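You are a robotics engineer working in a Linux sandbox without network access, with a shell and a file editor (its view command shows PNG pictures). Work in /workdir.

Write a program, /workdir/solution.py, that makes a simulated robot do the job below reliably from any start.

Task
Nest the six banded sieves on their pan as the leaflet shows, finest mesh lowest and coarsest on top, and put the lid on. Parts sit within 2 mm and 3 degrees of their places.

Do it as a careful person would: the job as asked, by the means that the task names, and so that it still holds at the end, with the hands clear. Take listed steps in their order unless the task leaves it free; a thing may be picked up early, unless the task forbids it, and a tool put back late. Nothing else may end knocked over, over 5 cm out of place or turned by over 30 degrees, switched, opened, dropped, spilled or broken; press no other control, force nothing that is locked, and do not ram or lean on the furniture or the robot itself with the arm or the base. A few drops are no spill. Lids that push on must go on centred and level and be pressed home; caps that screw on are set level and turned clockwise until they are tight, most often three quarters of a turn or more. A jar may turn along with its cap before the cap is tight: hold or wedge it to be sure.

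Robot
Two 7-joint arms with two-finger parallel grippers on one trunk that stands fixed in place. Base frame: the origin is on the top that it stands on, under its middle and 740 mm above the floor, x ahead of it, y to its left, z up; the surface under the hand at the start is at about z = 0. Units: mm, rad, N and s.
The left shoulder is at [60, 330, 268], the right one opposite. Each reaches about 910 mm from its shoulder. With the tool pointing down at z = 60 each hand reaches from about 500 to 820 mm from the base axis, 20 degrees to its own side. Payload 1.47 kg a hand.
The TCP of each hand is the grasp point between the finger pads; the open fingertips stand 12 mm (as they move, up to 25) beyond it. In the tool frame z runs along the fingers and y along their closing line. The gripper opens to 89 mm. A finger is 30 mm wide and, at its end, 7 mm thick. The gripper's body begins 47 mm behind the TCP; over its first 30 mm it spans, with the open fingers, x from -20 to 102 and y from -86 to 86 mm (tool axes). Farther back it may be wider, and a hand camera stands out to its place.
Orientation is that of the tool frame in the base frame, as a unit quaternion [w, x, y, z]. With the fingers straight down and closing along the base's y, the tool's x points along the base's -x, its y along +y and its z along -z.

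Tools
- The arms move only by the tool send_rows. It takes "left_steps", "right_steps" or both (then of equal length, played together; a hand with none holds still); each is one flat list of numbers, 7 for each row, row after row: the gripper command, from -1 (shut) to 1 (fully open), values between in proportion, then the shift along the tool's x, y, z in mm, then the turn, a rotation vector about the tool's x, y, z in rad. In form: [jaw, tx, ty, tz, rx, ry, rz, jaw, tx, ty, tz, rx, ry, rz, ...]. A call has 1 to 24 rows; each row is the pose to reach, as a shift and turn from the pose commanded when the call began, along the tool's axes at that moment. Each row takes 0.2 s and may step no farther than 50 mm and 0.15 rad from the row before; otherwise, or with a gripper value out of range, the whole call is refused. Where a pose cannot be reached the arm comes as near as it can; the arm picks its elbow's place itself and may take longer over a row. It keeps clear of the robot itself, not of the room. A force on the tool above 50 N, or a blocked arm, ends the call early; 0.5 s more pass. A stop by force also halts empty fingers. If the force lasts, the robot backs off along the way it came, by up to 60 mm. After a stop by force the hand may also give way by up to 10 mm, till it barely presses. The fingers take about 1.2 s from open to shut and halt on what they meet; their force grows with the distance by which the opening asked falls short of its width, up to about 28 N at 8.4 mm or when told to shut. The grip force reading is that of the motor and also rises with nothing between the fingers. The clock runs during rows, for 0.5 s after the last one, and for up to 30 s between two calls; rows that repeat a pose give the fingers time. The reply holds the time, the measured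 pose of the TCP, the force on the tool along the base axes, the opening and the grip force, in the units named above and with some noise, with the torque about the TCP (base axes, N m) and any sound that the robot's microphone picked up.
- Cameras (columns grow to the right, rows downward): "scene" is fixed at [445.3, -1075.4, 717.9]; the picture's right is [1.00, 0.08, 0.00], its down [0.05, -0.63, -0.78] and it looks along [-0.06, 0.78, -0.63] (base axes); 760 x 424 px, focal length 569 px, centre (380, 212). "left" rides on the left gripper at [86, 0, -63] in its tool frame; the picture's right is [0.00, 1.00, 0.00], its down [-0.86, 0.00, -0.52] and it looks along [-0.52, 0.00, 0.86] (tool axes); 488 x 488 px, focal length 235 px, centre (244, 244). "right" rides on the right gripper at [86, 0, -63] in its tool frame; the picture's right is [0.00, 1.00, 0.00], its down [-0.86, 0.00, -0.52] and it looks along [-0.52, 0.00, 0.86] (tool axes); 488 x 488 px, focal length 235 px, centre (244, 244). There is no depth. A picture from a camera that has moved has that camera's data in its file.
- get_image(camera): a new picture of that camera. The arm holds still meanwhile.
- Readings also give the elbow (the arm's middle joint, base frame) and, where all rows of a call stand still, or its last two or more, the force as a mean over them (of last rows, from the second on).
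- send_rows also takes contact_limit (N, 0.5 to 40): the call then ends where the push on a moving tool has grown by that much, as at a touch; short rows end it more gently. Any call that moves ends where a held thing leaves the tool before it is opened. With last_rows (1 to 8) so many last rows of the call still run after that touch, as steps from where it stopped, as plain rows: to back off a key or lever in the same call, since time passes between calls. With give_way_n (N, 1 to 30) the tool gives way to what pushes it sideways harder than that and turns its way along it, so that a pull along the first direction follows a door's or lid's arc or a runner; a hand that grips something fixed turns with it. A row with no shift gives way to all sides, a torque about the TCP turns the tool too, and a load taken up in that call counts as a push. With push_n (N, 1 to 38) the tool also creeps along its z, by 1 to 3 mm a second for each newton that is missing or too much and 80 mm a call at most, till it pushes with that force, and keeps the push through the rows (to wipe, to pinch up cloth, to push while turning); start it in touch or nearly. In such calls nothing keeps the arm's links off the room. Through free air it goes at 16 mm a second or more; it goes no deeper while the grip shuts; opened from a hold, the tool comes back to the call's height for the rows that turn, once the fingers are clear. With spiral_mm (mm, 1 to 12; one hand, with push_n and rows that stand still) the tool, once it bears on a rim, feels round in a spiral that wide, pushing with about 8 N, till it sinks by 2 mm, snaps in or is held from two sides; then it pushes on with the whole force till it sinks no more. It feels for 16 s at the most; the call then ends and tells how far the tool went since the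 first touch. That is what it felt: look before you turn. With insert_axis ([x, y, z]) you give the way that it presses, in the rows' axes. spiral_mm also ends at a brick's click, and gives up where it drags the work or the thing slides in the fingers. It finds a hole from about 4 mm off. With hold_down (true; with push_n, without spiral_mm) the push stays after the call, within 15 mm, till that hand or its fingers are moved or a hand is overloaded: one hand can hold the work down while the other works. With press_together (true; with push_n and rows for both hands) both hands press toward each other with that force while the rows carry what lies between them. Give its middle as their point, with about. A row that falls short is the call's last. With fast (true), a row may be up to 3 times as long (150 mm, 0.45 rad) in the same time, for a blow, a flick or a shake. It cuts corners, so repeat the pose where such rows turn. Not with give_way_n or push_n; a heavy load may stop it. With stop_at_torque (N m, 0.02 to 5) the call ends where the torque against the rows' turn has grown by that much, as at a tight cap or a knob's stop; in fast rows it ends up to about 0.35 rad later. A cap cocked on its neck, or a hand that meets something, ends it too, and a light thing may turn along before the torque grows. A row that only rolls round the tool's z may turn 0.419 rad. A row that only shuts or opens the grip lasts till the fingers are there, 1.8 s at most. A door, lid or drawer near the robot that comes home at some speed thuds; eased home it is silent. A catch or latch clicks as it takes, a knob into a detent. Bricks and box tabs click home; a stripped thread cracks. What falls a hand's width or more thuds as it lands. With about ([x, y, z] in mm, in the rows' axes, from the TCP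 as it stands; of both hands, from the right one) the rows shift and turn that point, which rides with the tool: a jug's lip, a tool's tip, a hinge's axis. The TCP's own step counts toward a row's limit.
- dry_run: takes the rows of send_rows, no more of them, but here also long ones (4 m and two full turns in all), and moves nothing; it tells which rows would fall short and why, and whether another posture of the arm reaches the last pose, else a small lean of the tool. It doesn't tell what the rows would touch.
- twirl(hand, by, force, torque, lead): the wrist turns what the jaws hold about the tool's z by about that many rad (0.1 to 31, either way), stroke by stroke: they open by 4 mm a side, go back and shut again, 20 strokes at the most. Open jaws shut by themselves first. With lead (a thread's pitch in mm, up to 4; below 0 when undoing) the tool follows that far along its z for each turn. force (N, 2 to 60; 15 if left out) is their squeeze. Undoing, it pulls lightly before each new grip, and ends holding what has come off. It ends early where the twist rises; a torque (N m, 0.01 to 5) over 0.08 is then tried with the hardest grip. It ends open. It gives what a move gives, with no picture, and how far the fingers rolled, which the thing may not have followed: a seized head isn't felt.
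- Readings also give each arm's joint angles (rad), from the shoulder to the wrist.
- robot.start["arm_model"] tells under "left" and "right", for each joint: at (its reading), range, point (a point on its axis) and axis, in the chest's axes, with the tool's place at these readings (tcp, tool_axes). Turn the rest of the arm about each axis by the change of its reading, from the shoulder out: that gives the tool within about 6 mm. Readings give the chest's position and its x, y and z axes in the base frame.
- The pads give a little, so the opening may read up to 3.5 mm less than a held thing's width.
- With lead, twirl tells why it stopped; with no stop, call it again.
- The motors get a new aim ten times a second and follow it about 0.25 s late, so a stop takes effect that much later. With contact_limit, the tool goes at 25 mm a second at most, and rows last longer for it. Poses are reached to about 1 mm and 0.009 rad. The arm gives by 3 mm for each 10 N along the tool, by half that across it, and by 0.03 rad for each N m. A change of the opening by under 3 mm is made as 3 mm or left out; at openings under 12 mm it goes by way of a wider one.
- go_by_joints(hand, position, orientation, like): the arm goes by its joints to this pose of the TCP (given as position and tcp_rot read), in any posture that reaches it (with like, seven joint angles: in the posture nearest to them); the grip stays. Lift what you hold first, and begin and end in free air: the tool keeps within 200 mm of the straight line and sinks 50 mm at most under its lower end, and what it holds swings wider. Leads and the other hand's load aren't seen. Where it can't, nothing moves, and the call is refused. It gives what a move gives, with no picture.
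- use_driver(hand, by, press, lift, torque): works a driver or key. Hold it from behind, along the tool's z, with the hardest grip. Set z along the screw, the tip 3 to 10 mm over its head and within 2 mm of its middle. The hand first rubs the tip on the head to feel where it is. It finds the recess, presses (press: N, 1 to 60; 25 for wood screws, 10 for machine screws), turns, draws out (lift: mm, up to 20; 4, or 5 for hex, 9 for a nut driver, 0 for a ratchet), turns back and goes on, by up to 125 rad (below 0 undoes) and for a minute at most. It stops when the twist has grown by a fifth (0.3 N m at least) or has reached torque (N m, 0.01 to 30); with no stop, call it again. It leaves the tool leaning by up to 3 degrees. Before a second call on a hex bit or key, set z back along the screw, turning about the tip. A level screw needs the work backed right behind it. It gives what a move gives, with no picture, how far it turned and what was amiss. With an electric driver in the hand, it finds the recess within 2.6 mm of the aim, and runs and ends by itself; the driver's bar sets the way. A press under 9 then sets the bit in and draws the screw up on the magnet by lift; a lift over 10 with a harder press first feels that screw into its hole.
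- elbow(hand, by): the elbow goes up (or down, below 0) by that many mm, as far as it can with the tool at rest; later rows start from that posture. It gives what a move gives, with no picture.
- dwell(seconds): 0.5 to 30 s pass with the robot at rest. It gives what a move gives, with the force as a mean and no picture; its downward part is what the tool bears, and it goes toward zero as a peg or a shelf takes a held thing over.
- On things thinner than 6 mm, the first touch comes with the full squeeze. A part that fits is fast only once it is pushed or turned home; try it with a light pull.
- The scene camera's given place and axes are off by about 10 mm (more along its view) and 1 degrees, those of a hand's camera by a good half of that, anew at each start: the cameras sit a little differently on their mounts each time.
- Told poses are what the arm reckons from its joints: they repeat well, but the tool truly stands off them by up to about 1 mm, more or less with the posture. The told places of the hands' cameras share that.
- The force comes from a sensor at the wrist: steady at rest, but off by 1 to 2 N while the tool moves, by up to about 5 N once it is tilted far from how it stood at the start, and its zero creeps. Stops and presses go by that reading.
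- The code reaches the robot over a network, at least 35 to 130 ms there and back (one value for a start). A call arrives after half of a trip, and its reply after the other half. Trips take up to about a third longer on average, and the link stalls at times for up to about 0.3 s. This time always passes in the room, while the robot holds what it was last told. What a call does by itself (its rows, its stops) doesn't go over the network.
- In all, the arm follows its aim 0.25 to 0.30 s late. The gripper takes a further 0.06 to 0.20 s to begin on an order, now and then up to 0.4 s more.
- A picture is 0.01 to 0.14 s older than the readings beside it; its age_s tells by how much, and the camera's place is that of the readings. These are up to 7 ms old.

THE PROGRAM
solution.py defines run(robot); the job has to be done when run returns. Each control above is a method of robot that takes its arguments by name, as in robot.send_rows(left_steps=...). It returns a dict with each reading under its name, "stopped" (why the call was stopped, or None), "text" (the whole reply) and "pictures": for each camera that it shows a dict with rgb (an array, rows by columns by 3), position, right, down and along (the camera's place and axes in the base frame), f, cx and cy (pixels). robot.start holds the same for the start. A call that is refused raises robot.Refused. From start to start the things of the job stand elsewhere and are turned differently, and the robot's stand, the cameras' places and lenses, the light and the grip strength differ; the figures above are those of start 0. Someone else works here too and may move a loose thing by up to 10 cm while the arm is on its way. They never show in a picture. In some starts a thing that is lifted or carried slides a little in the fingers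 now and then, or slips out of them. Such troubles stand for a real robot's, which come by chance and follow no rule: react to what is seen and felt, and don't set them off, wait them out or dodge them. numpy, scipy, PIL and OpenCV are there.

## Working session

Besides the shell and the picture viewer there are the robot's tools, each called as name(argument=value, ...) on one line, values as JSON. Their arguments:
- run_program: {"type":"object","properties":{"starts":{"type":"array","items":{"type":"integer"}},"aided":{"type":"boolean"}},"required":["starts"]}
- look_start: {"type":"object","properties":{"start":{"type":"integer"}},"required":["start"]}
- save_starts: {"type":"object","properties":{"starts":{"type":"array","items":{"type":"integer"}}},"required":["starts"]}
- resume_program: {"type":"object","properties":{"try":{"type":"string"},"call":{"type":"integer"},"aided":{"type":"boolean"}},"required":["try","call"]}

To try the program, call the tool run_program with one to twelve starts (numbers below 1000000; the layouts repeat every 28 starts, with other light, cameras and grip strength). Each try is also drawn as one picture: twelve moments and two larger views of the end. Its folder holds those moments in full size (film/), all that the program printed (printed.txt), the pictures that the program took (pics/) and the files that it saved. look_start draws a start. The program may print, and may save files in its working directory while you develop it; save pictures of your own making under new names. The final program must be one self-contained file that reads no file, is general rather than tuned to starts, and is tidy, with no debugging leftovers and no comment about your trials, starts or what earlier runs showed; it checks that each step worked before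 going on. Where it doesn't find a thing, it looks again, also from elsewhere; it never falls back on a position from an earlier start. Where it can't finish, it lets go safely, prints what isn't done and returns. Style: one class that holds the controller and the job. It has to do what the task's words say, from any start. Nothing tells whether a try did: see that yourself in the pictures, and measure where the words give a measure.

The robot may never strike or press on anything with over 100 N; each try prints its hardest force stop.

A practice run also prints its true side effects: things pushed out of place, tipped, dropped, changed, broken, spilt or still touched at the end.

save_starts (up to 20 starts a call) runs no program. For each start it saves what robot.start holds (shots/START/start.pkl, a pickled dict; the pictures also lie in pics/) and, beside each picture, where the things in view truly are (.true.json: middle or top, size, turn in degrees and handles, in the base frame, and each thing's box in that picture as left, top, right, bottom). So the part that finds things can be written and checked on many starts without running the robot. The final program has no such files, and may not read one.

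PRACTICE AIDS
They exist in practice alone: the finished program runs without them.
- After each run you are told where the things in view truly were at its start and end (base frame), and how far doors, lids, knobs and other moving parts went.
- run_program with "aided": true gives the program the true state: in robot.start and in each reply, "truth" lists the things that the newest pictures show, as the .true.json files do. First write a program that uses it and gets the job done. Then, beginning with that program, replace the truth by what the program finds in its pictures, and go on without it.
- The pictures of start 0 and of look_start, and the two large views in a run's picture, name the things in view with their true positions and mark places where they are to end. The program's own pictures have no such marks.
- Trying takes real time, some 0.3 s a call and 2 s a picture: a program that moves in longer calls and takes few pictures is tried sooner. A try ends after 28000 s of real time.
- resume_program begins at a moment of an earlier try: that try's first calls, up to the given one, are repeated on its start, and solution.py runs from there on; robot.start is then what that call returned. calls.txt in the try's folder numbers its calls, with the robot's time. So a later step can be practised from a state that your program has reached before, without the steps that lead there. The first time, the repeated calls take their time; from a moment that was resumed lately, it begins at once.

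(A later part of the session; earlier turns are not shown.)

```bash
cd /workdir && ls runs/006_start0 && grep -v '^ #' runs/006_start0/printed.txt | cut -c1-330 | head -120
```

```text
calls.txt
film
film.png
log.pkl
pics
printed.txt
solution.py
    note lid c[ 674.32 -412.63   11.  ] tilt[0. 0.] seen 1.00 found 1.00 TRUE [678.0, -406.0, 17.0] tilt 0 err [-3.68 -6.63 -0.5 ]
    note pan c[ 303.36 -203.26   30.  ] tilt[0. 0.] seen 1.00 found 0.60 TRUE [301.0, -194.0, 15.0] tilt 0 err [ 2.36 -9.26  0.  ]
    note red c[ 495.71 -149.37   38.  ] tilt[0. 0.] seen 1.00 found 0.50 TRUE [496.0, -139.0, 19.0] tilt 0 err [ -0.29 -10.37   0.  ]
    note white c[ 393.84 -563.67   38.  ] tilt[0. 0.] seen 1.00 found 0.66 TRUE [392.0, -559.0, 19.0] tilt 0 err [ 1.84 -4.67  0.  ]
    note yellow c[ 273.13 -346.48   38.  ] tilt[0. 0.] seen 0.52 found 0.63 TRUE [270.0, -344.0, 19.0] tilt 0 err [ 3.13 -2.48  0.  ]
ROOM namespace(origin=array([515.42,  -8.12,   0.  ]), back=array([0.69, 0.73, 0.  ]), across=array([ 0.73, -0.69,  0.  ]), score=np.float64(0.759859162484696)) namespace(normal=array([0.7 , 0.71, 0.  ]), distance=np.float64(574.720683570096), score=np.float64(23.309111754150823))
    note blue c[110.91  84.66  38.  ] tilt[0. 0.] seen 1.00 found 0.50 TRUE [112.0, 80.0, 19.0] tilt 0 err [-1.09  4.66  0.  ]
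    note black c[165.43 -69.91  38.  ] tilt[0. 0.] seen 1.00 found 0.47 TRUE [166.0, -76.0, 19.0] tilt 0 err [-0.57  6.09  0.  ]
    note green c[382.43  -8.5   38.  ] tilt[0. 0.] seen 1.00 found 0.60 TRUE [392.0, -9.0, 19.0] tilt 0 err [-9.57  0.5   0.  ]
PLAN red ('right', array([  0. , -50.3,   2. ]), np.float64(1.4), np.float64(1.5), 70) 0.2s
    mount right [ 3.3   1.07 -3.28] [0.28 0.15 0.04] [('pan', 0.4), ('blue', 0.1), ('black', 0.6), ('pan', 0.5), ('black', 0.9), ('green', 0.1), ('black', 0.8), ('black', 1.5), ('black', 0.8)]
PLAN red ('right', array([  0. , -50.3,   2. ]), np.float64(1.4), np.float64(1.4), 70) 0.2s
    note red c[ 496.66 -139.98   38.49] tilt[-0.45 -0.32] seen 0.92 found 0.80 TRUE [496.0, -139.0, 19.0] tilt 0 err [ 0.81 -0.87  0.49]
    note red c[ 496.4  -139.58   37.44] tilt[-0.24 -0.19] seen 0.80 found 0.83 TRUE [496.0, -139.0, 19.0] tilt 0 err [ 0.48 -0.51 -0.56]
    held red c[ 298.64 -194.12  109.34] tilt[ 0.17 -1.54] seen 0.00 found 0.00 TRUE [299.0, -194.0, 92.0] tilt 0 err [-0.42  0.39 -1.65]
      in tool [ -1.48 -50.48   2.63] [-0.51  1.45]
    note pan c[ 300.66 -194.66   30.08] tilt[ 0.01 -0.02] seen 0.42 found 0.63 TRUE [301.0, -194.0, 15.0] tilt 0 err [-0.35 -0.66  0.08]
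    held red c[ 300.63 -195.62   92.56] tilt[ 0.04 -0.08] seen 0.00 found 0.00 TRUE [301.0, -196.0, 75.0] tilt 2 err [-0.39  0.41 -1.44]
      in tool [ -1.23 -49.73   2.45] [-0.55  1.25]
    note pan c[ 300.92 -195.     30.09] tilt[ 0.03 -0.05] seen 0.33 found 0.74 TRUE [301.0, -194.0, 15.0] tilt 0 err [-0.09 -0.99  0.09]
    release red c[ 301.26 -195.35   58.56] tilt[-0.2 -0.5] seen 0.00 found 0.00 TRUE [301.0, -196.0, 75.0] tilt 2 err [  0.32   0.82 -35.44]
    note red c[ 301.63 -196.13   60.77] tilt[-0.24 -0.01] seen 0.88 found 0.84 TRUE [302.0, -195.0, 42.0] tilt 1 err [-0.29 -1.13 -0.23]
PLAN blue ('right', array([  0. , -50.3,   2. ]), np.float64(5.1), np.float64(1.4), 70) 0.2s
    note blue c[112.66  80.23  37.69] tilt[ 0.33 -0.3 ] seen 0.88 found 0.95 TRUE [112.0, 80.0, 19.0] tilt 0 err [ 0.55  0.33 -0.31]
    note blue c[112.56  80.04  38.05] tilt[ 0.   -0.21] seen 0.80 found 0.89 TRUE [112.0, 80.0, 19.0] tilt 0 err [0.56 0.11 0.05]
    held blue c[ 300.14 -196.78  137.94] tilt[ 0.41 -1.21] seen 0.00 found 0.00 TRUE [301.0, -197.0, 121.0] tilt 1 err [-0.99  0.62 -2.05]
      in tool [ -1.47 -50.56   3.86] [-0.29  1.36]
    note red c[ 302.09 -195.84   60.81] tilt[-0.25 -0.  ] seen 0.41 found 0.90 TRUE [302.0, -195.0, 42.0] tilt 1 err [ 0.18 -0.83 -0.19]
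    held blue c[ 301.65 -196.48  122.65] tilt[-0.07 -0.35] seen 0.00 found 0.00 TRUE [303.0, -197.0, 105.0] tilt 1 err [-1.32  0.64 -1.35]
      in tool [ -1.7  -50.36   3.76] [-0.4   1.29]
    note red c[ 301.93 -195.86   60.81] tilt[-0.25  0.01] seen 0.33 found 0.94 TRUE [302.0, -195.0, 42.0] tilt 1 err [ 0.01 -0.87 -0.19]
    release blue c[ 302.16 -195.54   89.41] tilt[ 0.12 -0.18] seen 0.00 found 0.00 TRUE [303.0, -197.0, 105.0] tilt 1 err [ -0.88   1.52 -34.59]
    note blue c[ 303.72 -196.06   90.78] tilt[-0.22 -0.09] seen 0.88 found 0.86 TRUE [303.0, -196.0, 71.0] tilt 0 err [ 0.79 -0.03  0.78]
PLAN yellow ('right', array([  0. , -50.3,   2. ]), np.float64(2.5), np.float64(1.4), 70) 0.2s
    note yellow c[ 270.59 -345.02   38.06] tilt[-0.53 -0.52] seen 0.88 found 0.77 TRUE [270.0, -344.0, 19.0] tilt 0 err [ 0.76 -0.85  0.06]
    note yellow c[ 270.42 -344.7    37.8 ] tilt[-0.61 -0.31] seen 0.80 found 0.80 TRUE [270.0, -344.0, 19.0] tilt 0 err [ 0.62 -0.59 -0.2 ]
    held yellow c[ 302.89 -197.29  169.02] tilt[0.53 0.07] seen 0.00 found 0.00 TRUE [303.0, -197.0, 151.0] tilt 1 err [-0.29 -0.31 -0.98]
      in tool [ -1.34 -49.88   2.66] [0.19 0.32]
    note blue c[ 303.58 -196.05   90.79] tilt[-0.22 -0.08] seen 0.40 found 0.99 TRUE [303.0, -196.0, 71.0] tilt 0 err [ 0.66 -0.02  0.79]
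    held yellow c[ 303.79 -196.43  151.94] tilt[-0.04 -0.06] seen 0.00 found 0.00 TRUE [304.0, -196.0, 134.0] tilt 1 err [-0.2  -0.41 -1.06]
      in tool [ -1.48 -49.28   2.43] [0.28 0.39]
    note blue c[ 303.76 -196.43   90.8 ] tilt[-0.23 -0.07] seen 0.32 found 1.00 TRUE [303.0, -196.0, 71.0] tilt 0 err [ 0.84 -0.41  0.8 ]
    release yellow c[ 304.08 -196.02  120.92] tilt[ 0.04 -0.28] seen 0.00 found 0.00 TRUE [304.0, -196.0, 134.0] tilt 1 err [  0.07   0.07 -32.08]
    note yellow c[ 304.51 -196.06  121.92] tilt[-0.95 -1.  ] seen 0.88 found 0.66 TRUE [304.0, -195.0, 102.0] tilt 0 err [ 0.82 -0.73  0.93]
PLAN green ('right', array([ 0. , 50.3,  2. ]), np.float64(2.6), np.float64(1.4), 70) 0.2s
    note green c[333.3  -25.13  38.  ] tilt[0. 0.] seen 0.55 found 0.98 TRUE [333.0, -25.0, 19.0] tilt 0 err [ 0.3  -0.13  0.  ]
Trying again: the green part isn't where it was.
PLAN green ('right', array([ 0. , 50.3,  2. ]), np.float64(1.4), np.float64(1.4), 70) 0.2s
    note green c[332.92 -25.29  37.48] tilt[ 0.06 -0.17] seen 0.89 found 0.92 TRUE [333.0, -25.0, 19.0] tilt 0 err [-0.1  -0.23 -0.52]
    note green c[332.88 -25.63  37.37] tilt[-0.13 -0.09] seen 0.81 found 0.97 TRUE [333.0, -25.0, 19.0] tilt 0 err [-0.08 -0.6  -0.63]
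    held green c[ 305.5  -195.76  199.04] tilt[-0.39 -0.05] seen 0.00 found 0.00 TRUE [306.0, -195.0, 181.0] tilt 0 err [-0.37 -0.75 -0.96]
      in tool [ 0.53 50.26  2.6 ] [-0.19 -0.28]
    note yellow c[ 303.56 -195.06  121.85] tilt[-1.  -1.1] seen 0.37 found 0.70 TRUE [304.0, -195.0, 102.0] tilt 0 err [-0.11  0.31  0.86]
    held green c[ 303.26 -195.07  182.19] tilt[-0.17  0.13] seen 0.00 found 0.00 TRUE [303.0, -195.0, 164.0] tilt 1 err [ 0.32 -0.12 -0.8 ]
      in tool [ 0.72 50.3   2.94] [-0.22 -0.4 ]
    note yellow c[ 303.61 -195.04  121.81] tilt[-1.03 -1.2 ] seen 0.31 found 0.59 TRUE [304.0, -195.0, 102.0] tilt 0 err [-0.04  0.36  0.82]
    release green c[ 303.95 -194.57  151.07] tilt[-0.03  0.07] seen 0.00 found 0.00 TRUE [303.0, -195.0, 164.0] tilt 1 err [  0.96   0.41 -31.93]
    note green c[ 303.18 -194.85  151.21] tilt[-0.02 -0.22] seen 0.89 found 0.95 TRUE [303.0, -194.0, 133.0] tilt 0 err [ 0.19 -0.78 -0.79]
PLAN white ('right', array([  0. , -50.3,   2. ]), np.float64(1.4), np.float64(1.4), 70) 0.2s
    note white c[ 391.34 -559.85   37.95] tilt[-0.31  0.24] seen 0.87 found 0.86 TRUE [392.0, -559.0, 19.0] tilt 0 err [-0.56 -0.93 -0.05]
    note white c[ 391.02 -559.71   37.86] tilt[-0.3   0.29] seen 0.80 found 0.90 TRUE [392.0, -559.0, 19.0] tilt 0 err [-0.88 -0.8  -0.14]
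    held white c[ 302.8  -196.03  228.56] tilt[ 0.31 -1.08] seen 0.00 found 0.00 TRUE [303.0, -196.0, 211.0] tilt 1 err [-0.3   0.33 -1.43]
      in tool [ -0.69 -49.51   3.42] [-0.01  1.37]
    note green c[ 303.08 -194.96  151.25] tilt[-0.03 -0.22] seen 0.38 found 0.84 TRUE [303.0, -194.0, 133.0] tilt 0 err [ 0.09 -0.88 -0.75]
    held white c[ 302.67 -194.49  211.45] tilt[ 0.31 -0.52] seen 0.00 found 0.00 TRUE [304.0, -195.0, 194.0] tilt 1 err [-1.43  0.68 -1.55]
      in tool [ -1.1  -49.68   3.85] [0.03 1.74]
    note green c[ 302.73 -195.17  151.27] tilt[-0.05 -0.21] seen 0.32 found 0.86 TRUE [303.0, -194.0, 133.0] tilt 0 err [-0.26 -1.1  -0.73]
    release white c[ 302.92 -194.9   180.66] tilt[-0.29 -0.39] seen 0.00 found 0.00 TRUE [304.0, -195.0, 194.0] tilt 1 err [ -0.99   0.23 -32.34]
    note white c[ 303.34 -195.6   182.24] tilt[-0.67 -0.07] seen 0.89 found 0.91 TRUE [304.0, -195.0, 163.0] tilt 1 err [-0.44 -0.58  0.24]
PLAN black ('right', array([  0. , -50.3,   2. ]), np.float64(1.7), np.float64(1.4), 70) 0.2s
    note black c[165.52 -77.11  37.09] tilt[ 0.38 -0.08] seen 0.88 found 1.00 TRUE [166.0, -76.0, 19.0] tilt 0 err [-0.61 -1.09 -0.91]
    note black c[166.64 -76.53  38.02] tilt[ 0.2  -0.32] seen 0.80 found 0.97 TRUE [166.0, -76.0, 19.0] tilt 0 err [ 0.57 -0.42  0.02]
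    held black c[ 305.19 -195.85  259.09] tilt[-0.13 -0.57] seen 0.00 found 0.00 TRUE [305.0, -195.0, 241.0] tilt 0 err [ 0.24 -0.66 -0.91]
      in tool [  0.95 -49.32   2.87] [-0.68  0.27]
    note white c[ 303.69 -195.68  182.25] tilt[-0.68 -0.06] seen 0.36 found 0.96 TRUE [304.0, -195.0, 163.0] tilt 1 err [-0.09 -0.66  0.25]
    held black c[ 303.32 -195.95  241.84] tilt[-0.18 -0.15] seen 0.00 found 0.00 TRUE [303.0, -195.0, 223.0] tilt 1 err [ 0.38 -0.9  -0.16]
      in tool [  1.07 -49.13   3.18] [-0.76  0.42]
    note white c[ 303.74 -195.7   182.25] tilt[-0.69 -0.05] seen 0.31 found 0.96 TRUE [304.0, -195.0, 163.0] tilt 1 err [-0.03 -0.69  0.26]
    release black c[ 304.   -195.44  212.63] tilt[ 0.22 -0.25] seen 0.00 found 0.00 TRUE [303.0, -195.0, 223.0] tilt 1 err [  0.92  -0.36 -29.37]
    note black c[ 303.37 -195.7   213.52] tilt[0.45 0.02] seen 0.89 found 0.86 TRUE [303.0, -195.0, 195.0] tilt 1 err [ 0.22 -0.71 -0.48]
PLAN black ('right', array([ 0. , 50.3,  2. ]), np.float64(1.4), np.float64(1.4), 70) 0.2s
    note black c[ 303.   -195.35  212.81] tilt[0.34 0.33] seen 0.88 found 0.94 TRUE [303.0, -195.0, 195.0] tilt 1 err [-0.11 -0.46 -1.19]
    note black c[ 303.12 -195.45  212.66] tilt[0.2  0.43] seen 0.81 found 0.89 TRUE [303.0, -195.0, 195.0] tilt 1 err [ 0.05 -0.6  -1.34]
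    held black c[ 302.26 -196.7   259.97] tilt[-0.57 -0.58] seen 0.00 found 0.00 TRUE [303.0, -196.0, 241.0] tilt 0 err [-0.56 -0.51 -0.03]
      in tool [-1.23 49.92  1.9 ] [-0.92  0.04]
    note white c[ 301.51 -196.09  182.25] tilt[-0.68 -0.06] seen 0.38 found 0.96 TRUE [302.0, -196.0, 163.0] tilt 1 err [-0.27 -0.07  0.25]
    held black c[ 301.69 -196.12  242.01] tilt[-0.05  0.15] seen 0.00 found 0.00 TRUE [302.0, -196.0, 224.0] tilt 1 err [-0.29 -0.17 -0.99]
      in tool [-1.08 50.09  2.34] [-0.85  0.01]
    note white c[ 301.79 -195.87  182.26] tilt[-0.67 -0.07] seen 0.33 found 0.95 TRUE [302.0, -196.0, 163.0] tilt 1 err [0.02 0.16 0.26]
    release black c[ 301.86 -195.75  212.32] tilt[-0.01  0.04] seen 0.00 found 0.00 TRUE [302.0, -196.0, 224.0] tilt 1 err [ -0.13   0.23 -30.68]
    note black c[ 301.63 -196.05  212.46] tilt[0.05 0.27] seen 0.89 found 0.96 TRUE [302.0, -196.0, 194.0] tilt 1 err [-0.39 -0.13 -0.54]
PLAN lid ('right', array([ 0.,  0., 29.]), np.float64(1.4), np.float64(1.4), 70) 0.1s
    note lid c[ 677.59 -407.51    9.57] tilt[0.11 0.54] seen 1.00 found 1.00 TRUE [678.0, -406.0, 17.0] tilt 0 err [-0.4  -1.46 -1.93]
    note lid c[ 677.85 -406.72    9.38] tilt[0.57 0.16] seen 0.80 found 1.00 TRUE [678.0, -406.0, 17.0] tilt 0 err [-0.09 -0.7  -2.12]
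    held lid c[ 301.8  -195.97  262.97] tilt[ 0.63 -0.45] seen 0.00 found 0.00 TRUE [302.0, -195.0, 270.0] tilt 1 err [-0.14 -1.01 -1.53]
      in tool [ 0.21  0.28 29.33] [0.15 0.89]
    note black c[ 301.7  -195.97  212.43] tilt[0.05 0.27] seen 0.31 found 1.00 TRUE [302.0, -196.0, 194.0] tilt 1 err [-0.31 -0.06 -0.57]
    held lid c[ 302.11 -195.82  244.71] tilt[-0.05 -0.6 ] seen 0.00 found 0.00 TRUE [302.0, -195.0, 252.0] tilt 1 err [ 0.1  -0.88 -1.79]
      in tool [ 0.47  0.06 29.19] [0.02 0.94]
    note black c[ 301.79 -195.81  212.43] tilt[0.05 0.28] seen 0.23 found 1.00 TRUE [302.0, -196.0, 194.0] tilt 1 err [-0.22  0.1  -0.57]
    release lid c[ 302.34 -195.26  214.61] tilt[0.08 0.27] seen 0.00 found 0.00 TRUE [302.0, -195.0, 252.0] tilt 1 err [  0.35  -0.24 -31.89]
    note lid c[ 301.97 -195.39  215.03] tilt[0.68 0.04] seen 1.00 found 1.00 TRUE [302.0, -195.0, 222.0] tilt 1 err [ 0.04 -0.39 -1.47]
The sieves are nested on their pan, with the lid on.
```

View /workdir/runs/006_start0/film.png

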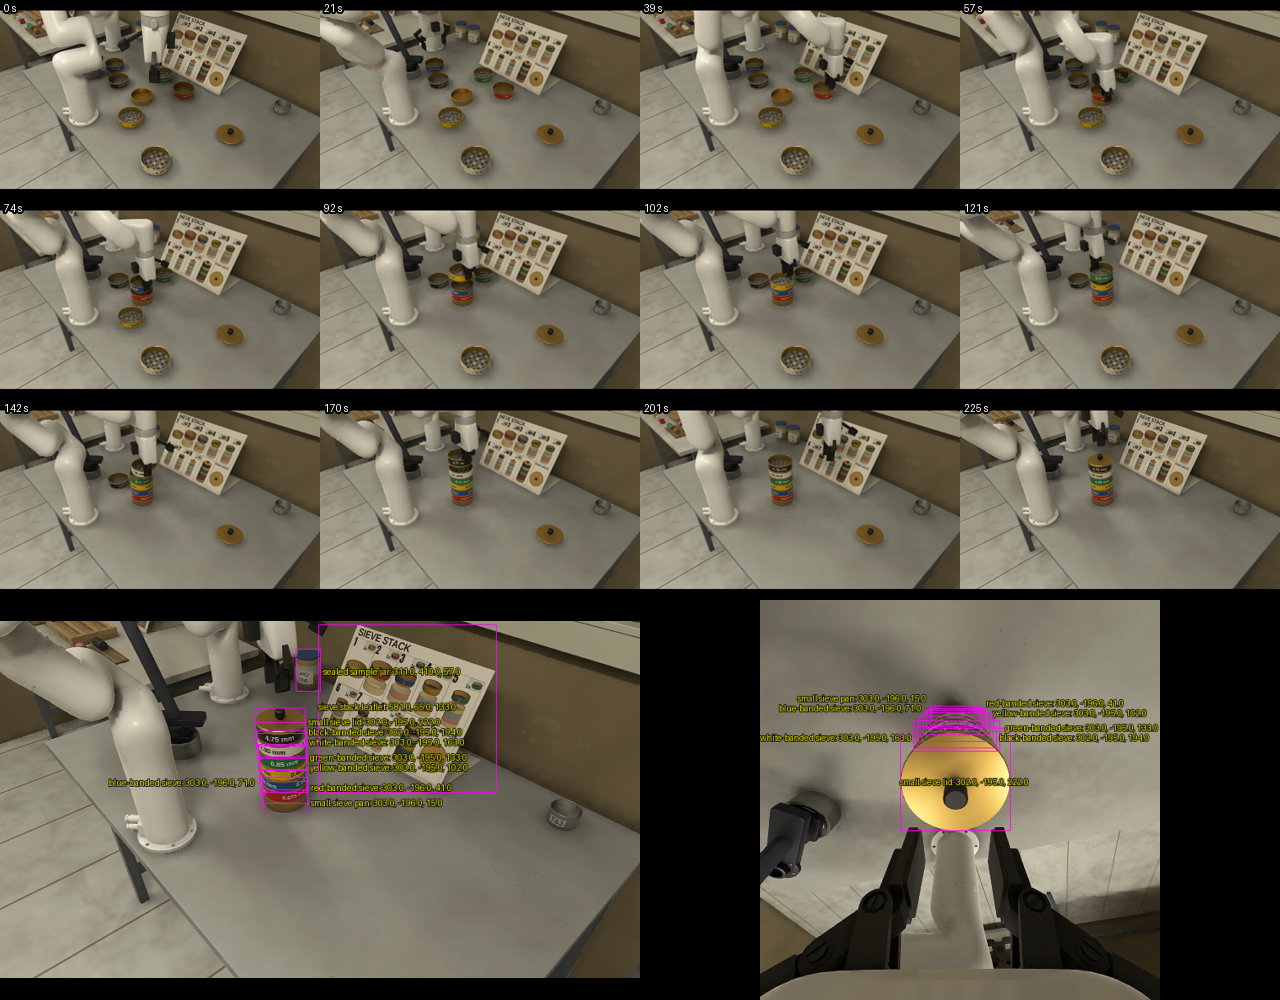

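```bash
cd /workdir; ls; ls dev runs; wc -l dev/*.py; cat dev/p0_head.py dev/p1_motion.py
```

```text
dev
m1.png
m2.png
pics
runs
shots
solution.py
start0
dev:
base.py
build.sh
e1.py
e2.py
kin.py
lf.py
lib.py
ov.py
ov2.py
p0_head.py
p1_motion.py
p2_see.py
p3_parts.py
p4_job.py
show.py
t3.py
t4.py
t_col.py
t_leaf.py
t_plan.py
t_ring.py
t_room.py
t_sight.py
util.py
wrap.py
zoom.py

runs:
002_start3
003_start0
004_start0
005_start0
006_start0
006_start13
006_start5
   34 dev/base.py
   28 dev/e1.py
   46 dev/e2.py
   30 dev/kin.py
   11 dev/lf.py
   26 dev/lib.py
   25 dev/ov.py
   16 dev/ov2.py
   93 dev/p0_head.py
  361 dev/p1_motion.py
  142 dev/p2_see.py
  162 dev/p3_parts.py
  289 dev/p4_job.py
    9 dev/show.py
   14 dev/t3.py
    3 dev/t4.py
   17 dev/t_col.py
   10 dev/t_leaf.py
   16 dev/t_plan.py
   19 dev/t_ring.py
    8 dev/t_room.py
    8 dev/t_sight.py
   21 dev/util.py
   50 dev/wrap.py
    8 dev/zoom.py
 1446 total
"""Nest six banded sieves on their pan, finest mesh lowest, and put the lid on.

Units are mm, rad and N, in the base frame unless said otherwise. The place of a part is the middle
of its top rim (`centre`) and the direction that its open side, or the lid's knob, faces (`normal`).
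"""
from itertools import product
from types import SimpleNamespace as Record

import cv2
import numpy as np
from scipy import ndimage
from scipy.optimize import least_squares
from scipy.sparse.csgraph import dijkstra
from scipy.spatial.transform import Rotation

HANDS = ("left", "right")
UP = np.array([0.0, 0.0, 1.0])

# The job, from the bottom of the stack to its top, as the leaflet shows it.
SIEVES = ("red", "blue", "yellow", "green", "white", "black")
ORDER = ("pan",) + SIEVES + ("lid",)

# The parts.
HEIGHT = {"pan": 30.0, "lid": 11.0, **{name: 38.0 for name in SIEVES}}  # underside to top rim
SKIRT = 8.0  # how far a part sinks into the one below
RADIUS = 52.5
BEAD = 1.5  # half the thickness of the rolled rim
BAND_RADIUS, BAND_TOP, BAND_BOTTOM = 51.6, 5.0, 29.0  # the coloured band; depths under the rim
WALL_GRIP = 50.3  # from a sieve's axis to the middle of its gripped wall
KNOB_HEIGHT, KNOB_WIDTH = 22.0, 22.0

# Heights over a part's place: to look at it, to leave from under an overhang, and to align it.
HOVER, LOW_LIFT, ABOVE_SEAT = 70, 30, 50

# The leaflet: a sheet that leans back from its front edge, over a flat foot.
SHEET_WIDTH, SHEET_LENGTH, SHEET_LEAN, SHEET_FOOT = 420.0, 297.0, 0.48, 195.0
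# Its drawings: across, up the sheet, width, height and how colourful each one is.
DRAWINGS = ((-154, 192, 68, 44, 1.0), (-76, 213, 70, 46, 1.0), (-76, 167, 70, 44, 0.5),
            (2, 217, 62, 38, 0.9), (2, 172, 62, 52, 0.45), (80, 219, 52, 34, 1.0),
            (80, 174, 52, 56, 0.4), (157, 220, 44, 30, 1.0), (157, 175, 44, 60, 0.4),
            (-156, 59, 42, 92, 0.45), (-78, 59, 38, 92, 0.4), (0, 59, 34, 92, 0.45),
            (80, 72, 50, 110, 0.9), (157, 70, 62, 62, 1.0))

# The arm's links, and spheres that cover it: link, centre in the link's frame, radius.
UPPER_ARM, FOREARM, WRIST = np.array([[52.5, 0, 293], [-77.5, 0, 342.5], [-76, 0, 247]])
ARM = np.array([
    (0, 0, 0, -250, 66), (0, -55, 0, -235, 42), (0, 0, 0, -190, 56), (0, 0, 0, -130, 56),
    (0, 0, 0, -70, 56), (0, 0, 0, 0, 60), (1, 0, 75, 0, 58), (1, 0, 80, 65, 56),
    (1, 0, 10, 110, 64), (2, 10, 10, 200, 56), (2, 52, 15, 293, 60), (3, 0, -75, 0, 55),
    (3, -60, -80, 65, 55), (3, -77, -5, 90, 58), (3, -77, 0, 170, 50), (4, 0, -30, -115, 45),
    (4, 0, -65, -55, 38), (4, 0, -55, 0, 48), (5, 0, 0, 0, 50), (5, -76, 0, -10, 50),
    (5, -76, 0, 50, 45), (6, 0, 0, -145, 52), (6, 0, 18, -110, 40), (6, 0, -18, -110, 40),
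    (6, 0, 22, -70, 32), (6, 0, -22, -70, 32), (6, -45, 0, -102, 32), (6, 58, 0, -92, 15),
    (6, 90, 0, -68, 22)], float)
LEVERS = np.array([600, 600, 300, 450, 250, 250, 110])  # about how far each joint moves things, per rad
COLUMN, SHOULDER, FORE = 6, 10, 15  # where the fixed column and the shoulder end, and the wrist begins
# One finger: x, y, z and radius in the tool frame, and the share of the opening that adds to y.
FINGER = np.array([(-8, 4, 15, 10, 0.5), (8, 4, 15, 10, 0.5), (0, 8, -3, 18, 0.5),
                   (0, 16, -25, 20, 0.5), (0, 42, -45, 24, 0.25)])
FULL_OPENING = 89.0
CAMERA = np.array([86.0, 0.0, -63.0])  # in the tool frame
# The mast between the arms, with its foot, bracket and head.
MAST = np.array([(0, 0, 10, 52), (0, 0, 55, 50), (58, 12, 102, 24), (58, -12, 102, 24), (25, 0, 102, 32), (-70, 0, 110, 45),
                 (-110, 0, 820, 110)]
                + [(-160 * t, 0, 110 + 600 * t, 30) for t in np.linspace(0, 1, 18)], float)


class SieveStacker:
    """The controller of both arms, and the job."""

    class Retry(Exception):
        """A step didn't work out; look again and try anew."""

    def __init__(self, robot):
        self.robot = robot
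        self.state = robot.start
        model = robot.start["arm_model"]
        chest = np.array(robot.start["chest position"], float)
        self.shoulder = {h: chest + model[h]["point"][0] for h in HANDS}
        self.mirror = {h: np.sign(model[h]["axis"][0][2]) for h in HANDS}
        self.limits = {h: np.array(model[h]["range"], float) for h in HANDS}
        self.opening = {h: FULL_OPENING for h in HANDS}  # as last asked for
        self.mount = {h: np.zeros(6) for h in HANDS}  # true shift and turn of each hand camera
        self.calibrated = set()
        self.parts = {}  # name -> place, of the parts that have been found and aren't in a hand
        self.stacked = ["pan"]
        self.held = None  # hand, name and place (tool frame) of the part being carried
        self.leaflet = None
        self.wall = None
        self.working = None  # the hand that was used last
        self.last_place = np.array([200.0, 0.0, 0.0])  # around which a search begins
        self.random = np.random.default_rng(0)

    # ------------------------------------------------------------------ kinematics

    @staticmethod
    def unit(v):
        return v / np.maximum(np.linalg.norm(v, axis=-1, keepdims=True), 1e-9)

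    @staticmethod
    def turn(axis, angle):
        """Rotation matrices about the y or the z axis."""
        angle = np.asarray(angle, float)
        i, j = {"y": (2, 0), "z": (0, 1)}[axis]
        matrix = np.tile(np.eye(3), angle.shape + (1, 1))
        matrix[..., i, i] = matrix[..., j, j] = np.cos(angle)
        matrix[..., j, i] = np.sin(angle)
        matrix[..., i, j] = -np.sin(angle)
        return matrix

    def pointing_down(self, yaw):
        """Tool axes with the fingers straight down and the camera facing the heading `yaw`."""
        return self.turn("z", yaw) @ np.diag([-1.0, 1.0, -1.0])

    def tipping(self, start, end):
        """The shortest rotation that takes one direction to another."""
        axis = np.cross(start, end)
        angle = np.arctan2(np.linalg.norm(axis), start @ end)
        return Rotation.from_rotvec(self.unit(axis) * angle).as_matrix()

    def links(self, hand, q):
        """Origins and axes of an arm's seven link frames, for rows of joint angles."""
        q, m = np.atleast_2d(q), self.mirror[hand]
        axes = [np.tile(np.eye(3), (len(q), 1, 1))]
        axes.append(self.turn("z", m * q[:, 0]) @ self.turn("y", q[:, 1]))
        for axis, angle in (("z", m * q[:, 2]), ("y", q[:, 3]), ("z", m * q[:, 4]),
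                            ("y", q[:, 5]), ("z", m * q[:, 6] + np.pi)):
            axes.append(axes[-1] @ self.turn(axis, angle))
        shoulder = np.tile(self.shoulder[hand], (len(q), 1))
        elbow = shoulder + axes[2] @ UPPER_ARM
        wrist = elbow + axes[3] @ FOREARM
        origins = [shoulder, shoulder, shoulder, elbow, wrist, wrist, wrist + axes[5] @ WRIST]
        return np.stack(origins, 1), np.stack(axes, 1)

    def solve(self, hand, position, axes, swing=0.0):
        """Elbow-up joint angles for rows of tool poses, NaN where there are none.

        `swing` turns the wrist about the tool, out of the upright plane through the shoulder.
        """
        reach = np.atleast_2d(position) - self.shoulder[hand]
        axes = np.broadcast_to(axes, (len(reach), 3, 3))
        heading = np.arctan2(reach[:, 1], reach[:, 0]) + swing
        z6 = axes[:, :, 2]
        y6 = self.unit(np.cross(np.c_[np.cos(heading), np.sin(heading), 0 * heading], z6))
        x6 = np.cross(y6, z6)
        wrist = reach - WRIST[0] * x6 - WRIST[2] * z6
        upper, fore = np.linalg.norm(UPPER_ARM), np.linalg.norm(FOREARM)
        with np.errstate(invalid="ignore"):
            bend = np.arccos(((wrist ** 2).sum(1) - upper ** 2 - fore ** 2) / (2 * upper * fore))
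            q4 = bend + np.arctan2(*UPPER_ARM[::2]) - np.arctan2(*FOREARM[::2])
            seen = self.turn("y", -q4) @ UPPER_ARM + FOREARM  # the wrist in the forearm's axes
            along_x, along_z = (wrist * x6).sum(1), (wrist * z6).sum(1)
            q6 = np.arctan2(-along_x, along_z) - np.arccos(seen[:, 2] / np.hypot(along_x, along_z))
        z4 = np.cos(q6)[:, None] * z6 - np.sin(q6)[:, None] * x6
        x4 = (wrist - seen[:, 2:] * z4) / seen[:, :1]
        y4 = np.cross(z4, x4)
        r3 = np.stack([x4, y4, z4], -1) @ self.turn("y", -q4)
        side = np.where(r3[:, 2, 0] <= 0, 1.0, -1.0)
        q1 = np.arctan2(side * r3[:, 1, 2], side * r3[:, 0, 2])
        q2 = side * np.arccos(np.clip(r3[:, 2, 2], -1, 1))
        q3 = np.arctan2(side * r3[:, 2, 1], -side * r3[:, 2, 0])
        q5 = np.arctan2(-(y6 * x4).sum(1), (y6 * y4).sum(1))
        q7 = np.arctan2(-(axes[:, :, 0] * y6).sum(1), -(axes[:, :, 0] * x6).sum(1))
        m = self.mirror[hand]
        q = np.c_[m * q1, q2, m * q3, q4, m * q5, (q6 + np.pi) % (2 * np.pi) - np.pi, m * q7]
        room = np.array([0.1, 0.1, 1.6, 0.04, 1.0, 0.1, 0.3])  # kept to each joint's stops
        low, high = self.limits[hand].T
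        q[~((q > low + room) & (q < high - room) & (bend[:, None] > 0.3)).all(1)] = np.nan
        return q

    def joints(self, hand):
        return np.array(self.state[hand + "_joint angles"], float)

    def pose(self, hand):
        w, x, y, z = self.state[hand + "_tcp_rot"]
        position = np.array(self.state[hand + "_position"], float)
        return position, Rotation.from_quat([x, y, z, w]).as_matrix()

    # ------------------------------------------------------------------ keeping clear

    def spheres(self, hand, q, opening, load=None):
        """Centres and radii of spheres over the arm, its fingers and its load, in this order."""
        table = [ARM * [1, 1, self.mirror[hand], 1, 1]]
        for side in (-1, 1):
            y = side * (FINGER[:, 1] + opening * FINGER[:, 4])
            table.append(np.c_[np.full(len(y), 6), FINGER[:, 0], y, FINGER[:, 2:4]])
        if load is not None:
            size = max(HEIGHT[load.name] / 2, 12)
            middle = load.centre - load.normal * HEIGHT[load.name] / 2
            ring = middle + (RADIUS + 4 - size) * self.around(load.normal, 14)
            table.append(np.c_[np.full(len(ring), 6), ring, np.full(len(ring), size + 2)])
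        table = np.vstack(table)
        link = table[:, 0].astype(int)
        origins, axes = self.links(hand, q)
        return origins[:, link] + np.einsum("nsij,sj->nsi", axes[:, link], table[:, 1:4]), table[:, 4]

    def around(self, normal, count):
        """Evenly spread directions square to `normal`."""
        first = self.unit(np.cross(normal, [0, 1, 0] if abs(normal[1]) < 0.9 else [1, 0, 0]))
        angle = np.linspace(0, 2 * np.pi, count, endpoint=False)[:, None]
        return np.cos(angle) * first + np.sin(angle) * np.cross(normal, first)

    @staticmethod
    def other(hand):
        return HANDS[1 - HANDS.index(hand)]

    @staticmethod
    def part_distance(part, points):
        """How far points are outside the cylinder that encloses a part."""
        offset = points - part.centre
        height = offset @ part.normal
        out = np.sqrt(np.maximum((offset ** 2).sum(-1) - height ** 2, 0)) - RADIUS
        above = np.maximum(height - (KNOB_HEIGHT if part.name == "lid" else 0),
                           -HEIGHT[part.name] - height)
        return np.hypot(np.maximum(out, 0), np.maximum(above, 0)) + np.minimum(np.maximum(out, above), 0)

    def room_distance(self, points):
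        """How far points are from the leaflet and from the strip along the wall behind it."""
        offset = points - self.leaflet.origin
        behind = offset @ self.leaflet.back
        sheet = np.maximum.reduce([
            points[..., 2] * np.sin(SHEET_LEAN) - behind * np.cos(SHEET_LEAN),
            -behind, behind - SHEET_FOOT, points[..., 2] - SHEET_LENGTH * np.cos(SHEET_LEAN),
            np.abs(offset @ self.leaflet.across) - SHEET_WIDTH / 2])
        strip = np.where(points[..., 2] < 150, 115.0, 80.0)  # things along the wall, and fittings on it
        return np.minimum(sheet - 12, self.wall.distance - strip - points @ self.wall.normal)

    def clearance(self, hand, q, opening, load=None, touching=(), other_q=None):
        """The least gap of an arm and its load to anything else, for rows of joint angles.

        The fingers and the load may touch the table and the parts named in `touching`.
        """
        q = np.atleast_2d(q)
        result = np.full(len(q), -np.inf)
        valid = ~np.isnan(q).any(1)
        if not valid.any():
            return result
        centres, radii = self.spheres(hand, q[valid], opening, load)
        moving, size = centres[:, COLUMN:], radii[COLUMN:]
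        gripping = np.arange(COLUMN, len(radii)) >= len(ARM)
        gap = np.where(gripping & bool(touching), np.inf, moving[..., 2])
        gap = np.minimum(gap, self.room_distance(moving))
        for part in self.parts.values():
            if load is None or part.name != load.name:
                distance = self.part_distance(part, moving)
                gap = np.minimum(gap, np.where(gripping & (part.name in touching), np.inf, distance))
        other = self.other(hand)
        fixed, fixed_size = self.spheres(
            other, self.joints(other) if other_q is None else other_q, FULL_OPENING)
        fixed, fixed_size = np.vstack([fixed[0], MAST[:, :3]]), np.r_[fixed_size + 10, MAST[:, 3]]
        squares = (moving ** 2).sum(-1)[..., None] - 2 * moving @ fixed.T + (fixed ** 2).sum(1)
        gap = np.minimum(gap, (np.sqrt(np.maximum(squares, 0)) - fixed_size).min(-1)) - size
        own = np.linalg.norm(centres[:, FORE:, None] - centres[:, None, :SHOULDER], axis=-1)
        own = (own - radii[FORE:, None] - radii[:SHOULDER]).min((1, 2))
        result[valid] = np.minimum(gap.min(1), own + 8)
        return result

    def route(self, hand, start, goal, opening, load=None, other_q=None, effort=3, known=None):
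        """Postures that lead freely from `start` to `goal` by straight moves of the joints, or None.

        `known` is such a route that was found earlier; it is kept if it is still free.
        """
        def gaps(q):
            return self.clearance(hand, q, opening, load, other_q=other_q)

        def free(first, last):
            steps = np.linspace(first, last, int(np.abs(last - first) @ LEVERS / 15) + 2)
            near_ends = np.abs(steps[:, None] - ends) @ LEVERS / 15 + end_gaps - 1.5  # these may be tight
            needed = np.minimum(near_ends.min(1), wanted)
            return (gaps(steps[::5]) >= needed[::5]).all() and (gaps(steps) >= needed).all()

        ends = np.array([start, goal])
        end_gaps = gaps(ends)
        tool = self.links(hand, ends)[0][:, 6]
        radius, heading = np.hypot(*(tool - self.shoulder[hand])[:, :2].T), ends[:, 0] + ends[:, 2] * np.cos(ends[:, 1])
        wanted = 7
        if known and all(free(first, last) for first, last in zip([start, *known], known)):
            return known
        for wanted, count, wide in ((18, 150, 0.4), (18, 500, 1.0), (10, 900, 1.0))[:effort]:
            if free(start, goal):
                return [goal]
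            share, chance = self.random.uniform(-0.1, 1.1, count), wide * self.random.normal(size=(4, count))
            vias = self.high_postures(
                hand, np.interp(share, [0, 1], heading) + 0.2 * chance[0],
                np.clip(np.interp(share, [0, 1], radius) + 120 * chance[1], 180, 690),
                np.interp(share, [0, 1], tool[:, 2]) + 150 * np.abs(chance[2]),
                np.interp(share, [0, 1], ends[:, 6]) + chance[3])
            nodes = np.vstack([ends, vias[gaps(vias) >= wanted][:300]])
            costs = (np.abs(nodes[:, None] - nodes) @ LEVERS) ** 2 + 3e4
            tested = set()
            for _ in range(150):
                previous = dijkstra(costs, indices=1, return_predecessors=True)[1]
                path = [0]
                while previous[path[-1]] >= 0:
                    path.append(previous[path[-1]])
                blocked = [leg for leg in zip(path, path[1:]) if leg not in tested and not free(*nodes[list(leg)])]
                tested.update(zip(path, path[1:]))
                if len(path) == 1:
                    break
                if not blocked:
                    way = [0]
                    while way[-1] < len(path) - 1:
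                        way.append(next(i for i in range(len(path) - 1, way[-1], -1)
                                        if i == way[-1] + 1 or free(nodes[path[way[-1]]], nodes[path[i]])))
                    return [nodes[path[i]] for i in way[1:]]
                for first, last in blocked:
                    costs[first, last] = costs[last, first] = np.inf
        return None

    # ------------------------------------------------------------------ moving

    def load_of(self, hand):
        return self.held if self.held is not None and self.held.hand == hand else None

    def call(self, control, **arguments):
        """Use a control that moves or waits; tell why it stopped early, if it did."""
        try:
            self.state = getattr(self.robot, control)(**arguments)
        except self.robot.Refused as refusal:
            raise self.Retry(f"{control} was refused: {refusal}")
        if self.held is not None and not self.grip_holds(self.held.hand, self.held.name):
            name, self.last_place, self.held = self.held.name, self.held_place().centre, None
            raise self.Retry(f"the {name} part slipped out of the fingers")
        return self.state["stopped"]

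    def grip_holds(self, hand, name):
        low, high = (KNOB_WIDTH - 6, KNOB_WIDTH + 5) if name == "lid" else (1.5, 11.0)
        return low < self.state[hand + "_opening"] < high

    def move(self, hand, position, axes=None, step=25.0, touch=None):
        """Take the tool along a straight line; with `touch`, tell whether it met something."""
        here, facing = self.pose(hand)
        shift = facing.T @ (position - here)
        spin = np.zeros(3) if axes is None else Rotation.from_matrix(facing.T @ axes).as_rotvec()
        count = int(np.clip(max(np.linalg.norm(shift) / step, np.linalg.norm(spin) / 0.1), 0, 22)) + 1
        jaw = 2 * self.opening[hand] / FULL_OPENING - 1
        rows = [[jaw, *(share * shift), *(share * spin)] for share in [*np.arange(1, count + 1) / count, 1]]
        arguments = {hand + "_steps": [float(value) for row in rows for value in row]}
        if touch is not None:
            arguments["contact_limit"] = touch
        stopped = self.call("send_rows", **arguments)
        if stopped and touch is None:
            raise self.Retry(f"the {hand} hand was stopped: {stopped}")
        return bool(stopped)

    def rise(self, hand, by, step=25.0):
        self.move(hand, self.pose(hand)[0] + by * UP, step=step)

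    def set_opening(self, hand, opening):
        if opening != self.opening[hand]:
            self.opening[hand] = opening
            jaw = float(2 * opening / FULL_OPENING - 1)
            self.call("send_rows", **{hand + "_steps": [jaw, 0, 0, 0, 0, 0, 0] * 2})

    def travel(self, hand, goal, known=None):
        """Take an arm to a posture along a free route."""
        start = self.joints(hand)
        if np.abs(goal - start).max() < 0.02:
            return
        path = self.route(hand, start, goal, self.opening[hand], self.load_of(hand), known=known)
        if path is None:
            raise self.Retry(f"no free way for the {hand} arm")
        for end in path:
            legs = int(np.abs((end - start)[:4]).max() / 1.1) + 1
            for q in np.linspace(start, end, legs + 1)[1:]:
                origins, axes = self.links(hand, q)
                x, y, z, w = Rotation.from_matrix(axes[0, 6]).as_quat().tolist()
                stopped = self.call("go_by_joints", hand=hand, position=origins[0, 6].tolist(),
                                    orientation=[w, x, y, z], like=q.tolist())
                if stopped:
                    raise self.Retry(f"the {hand} arm was stopped: {stopped}")
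            start = end

    def high_postures(self, hand, heading, radius, height, roll):
        """Postures with the fingers straight down. `heading` counts from straight ahead toward the
        other arm, `roll` from the turn of the hand at which its camera looks back at the shoulder."""
        heading, radius, height, roll = np.broadcast_arrays(heading, radius, height, roll)
        heading, roll = heading * self.mirror[hand], roll * self.mirror[hand]
        spots = self.shoulder[hand][:2] + radius[:, None] * np.c_[np.cos(heading), np.sin(heading)]
        return self.solve(hand, np.c_[spots, height], self.pointing_down(heading + np.pi - roll))

    def rest_posture(self, hand):
        """Where an arm waits: drawn in, and turned to its own side as far as the wall lets it."""
        options = self.high_postures(hand, np.arange(0.6, -1.45, -0.1), 270.0, 440.0, -1.4)
        centres, radii = self.spheres(hand, options, FULL_OPENING)
        free = (self.room_distance(centres) - radii)[:, FORE:].min(1) > 30
        return options[-1] if free.all() else options[max(np.argmin(free) - 1, 0)]

    def make_way_for(self, hand):
        self.working = hand
        self.travel(self.other(hand), self.rest_posture(self.other(hand)))

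    # ------------------------------------------------------------------ choosing grips

    @staticmethod
    def grip_on(hand, name, side):
        """A part's place in the tool frame: a sieve is held by its wall, the lid by its knob."""
        centre = [0, 0, 29.0] if name == "lid" else [0, side * WALL_GRIP, 2.0]
        return Record(hand=hand, name=name, centre=np.array(centre, float), normal=-UP)

    @staticmethod
    def opening_for(name):
        return KNOB_WIDTH + 20 if name == "lid" else 24.0

    def approaches(self, grip, place, lifts):
        """Ways for a hand to be at a part's place with this grip, and to be straight above it.

        `lifts` pairs each height with whether the hand holds the part there. Gives the tool's axes
        and the posture at each lift for every way that is free, the best way first.
        """
        hand = grip.hand
        yaw, swing = (a.ravel() for a in np.meshgrid(np.arange(36) * np.pi / 18, [0, -0.4, 0.4, -0.8, 0.8]))
        axes = self.tipping(UP, place.normal) @ self.pointing_down(yaw)
        position = place.centre - axes @ grip.centre
        touching = [name for name, part in self.parts.items() if np.hypot(*(part.centre - place.centre)[:2]) < 100]
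        rest = self.rest_posture(self.other(hand))
        gap, postures = np.full(len(yaw), np.inf), {}
        for lift, loaded in lifts:
            q = postures[lift] = self.solve(hand, position + lift * place.normal, axes, swing)
            q[gap < 0] = np.nan
            gap = np.minimum(gap, self.clearance(hand, q, self.opening_for(grip.name),
                                                 grip if loaded else None, touching, rest))
        cost = (60 / (np.clip(gap, 0, 40) + 4) + 4 * np.abs(swing) + 0.3 * np.abs(q[:, 6]) ** 2
                + 8 * np.maximum(q[:, 3] - 2.85, 0) + 3 * np.maximum(1.2 - q[:, 3], 0))
        return [Record(cost=cost[i], axes=axes[i], q={lift: q[i] for lift, q in postures.items()})
                for i in np.argsort(cost) if gap[i] > 2]

    def ways_onto(self, grip, seat):
        return self.approaches(grip, seat, [(lift, True) for lift in (0, HOVER, 25, ABOVE_SEAT)])

    def plan_transfer(self, part, seat):
        """The grip, lift and postures with which to take a part and bring it over a seat."""
        options = []
        for hand in HANDS:
            for side in (1,) if part.name == "lid" else (1, -1):
                grip = self.grip_on(hand, part.name, side)
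                puts = self.ways_onto(grip, seat)
                for lift, penalty in ((HOVER, 0), (LOW_LIFT, 6)) if puts else ():
                    picks = self.approaches(grip, part, [(0, True), (LOW_LIFT, True), (HOVER, lift == HOVER)])
                    for pick, put in product(picks[:12], puts[:6]):
                        cost = pick.cost + put.cost + 0.5 * abs(pick.q[0][6] - put.q[0][6]) + penalty
                        cost += 2.5 * (hand != self.working) + 2.5 * (hand not in self.calibrated)
                        options.append(Record(cost=cost, grip=grip, pick=pick, put=put, lift=lift))
        options.sort(key=lambda option: option.cost)
        for effort, plan in product((1, 3), options[:2] + options[2::max(len(options) // 10, 1)]):
            hand = plan.grip.hand
            rest = self.rest_posture(self.other(hand))
            plan.carry = self.route(hand, plan.pick.q[plan.lift], plan.put.q[ABOVE_SEAT], 5.0, plan.grip, rest, effort)
            plan.reach = plan.carry and self.route(
                hand, self.joints(hand), plan.pick.q[HOVER], self.opening_for(part.name), None, rest, effort)
            if plan.reach:
                return plan
        return None
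```

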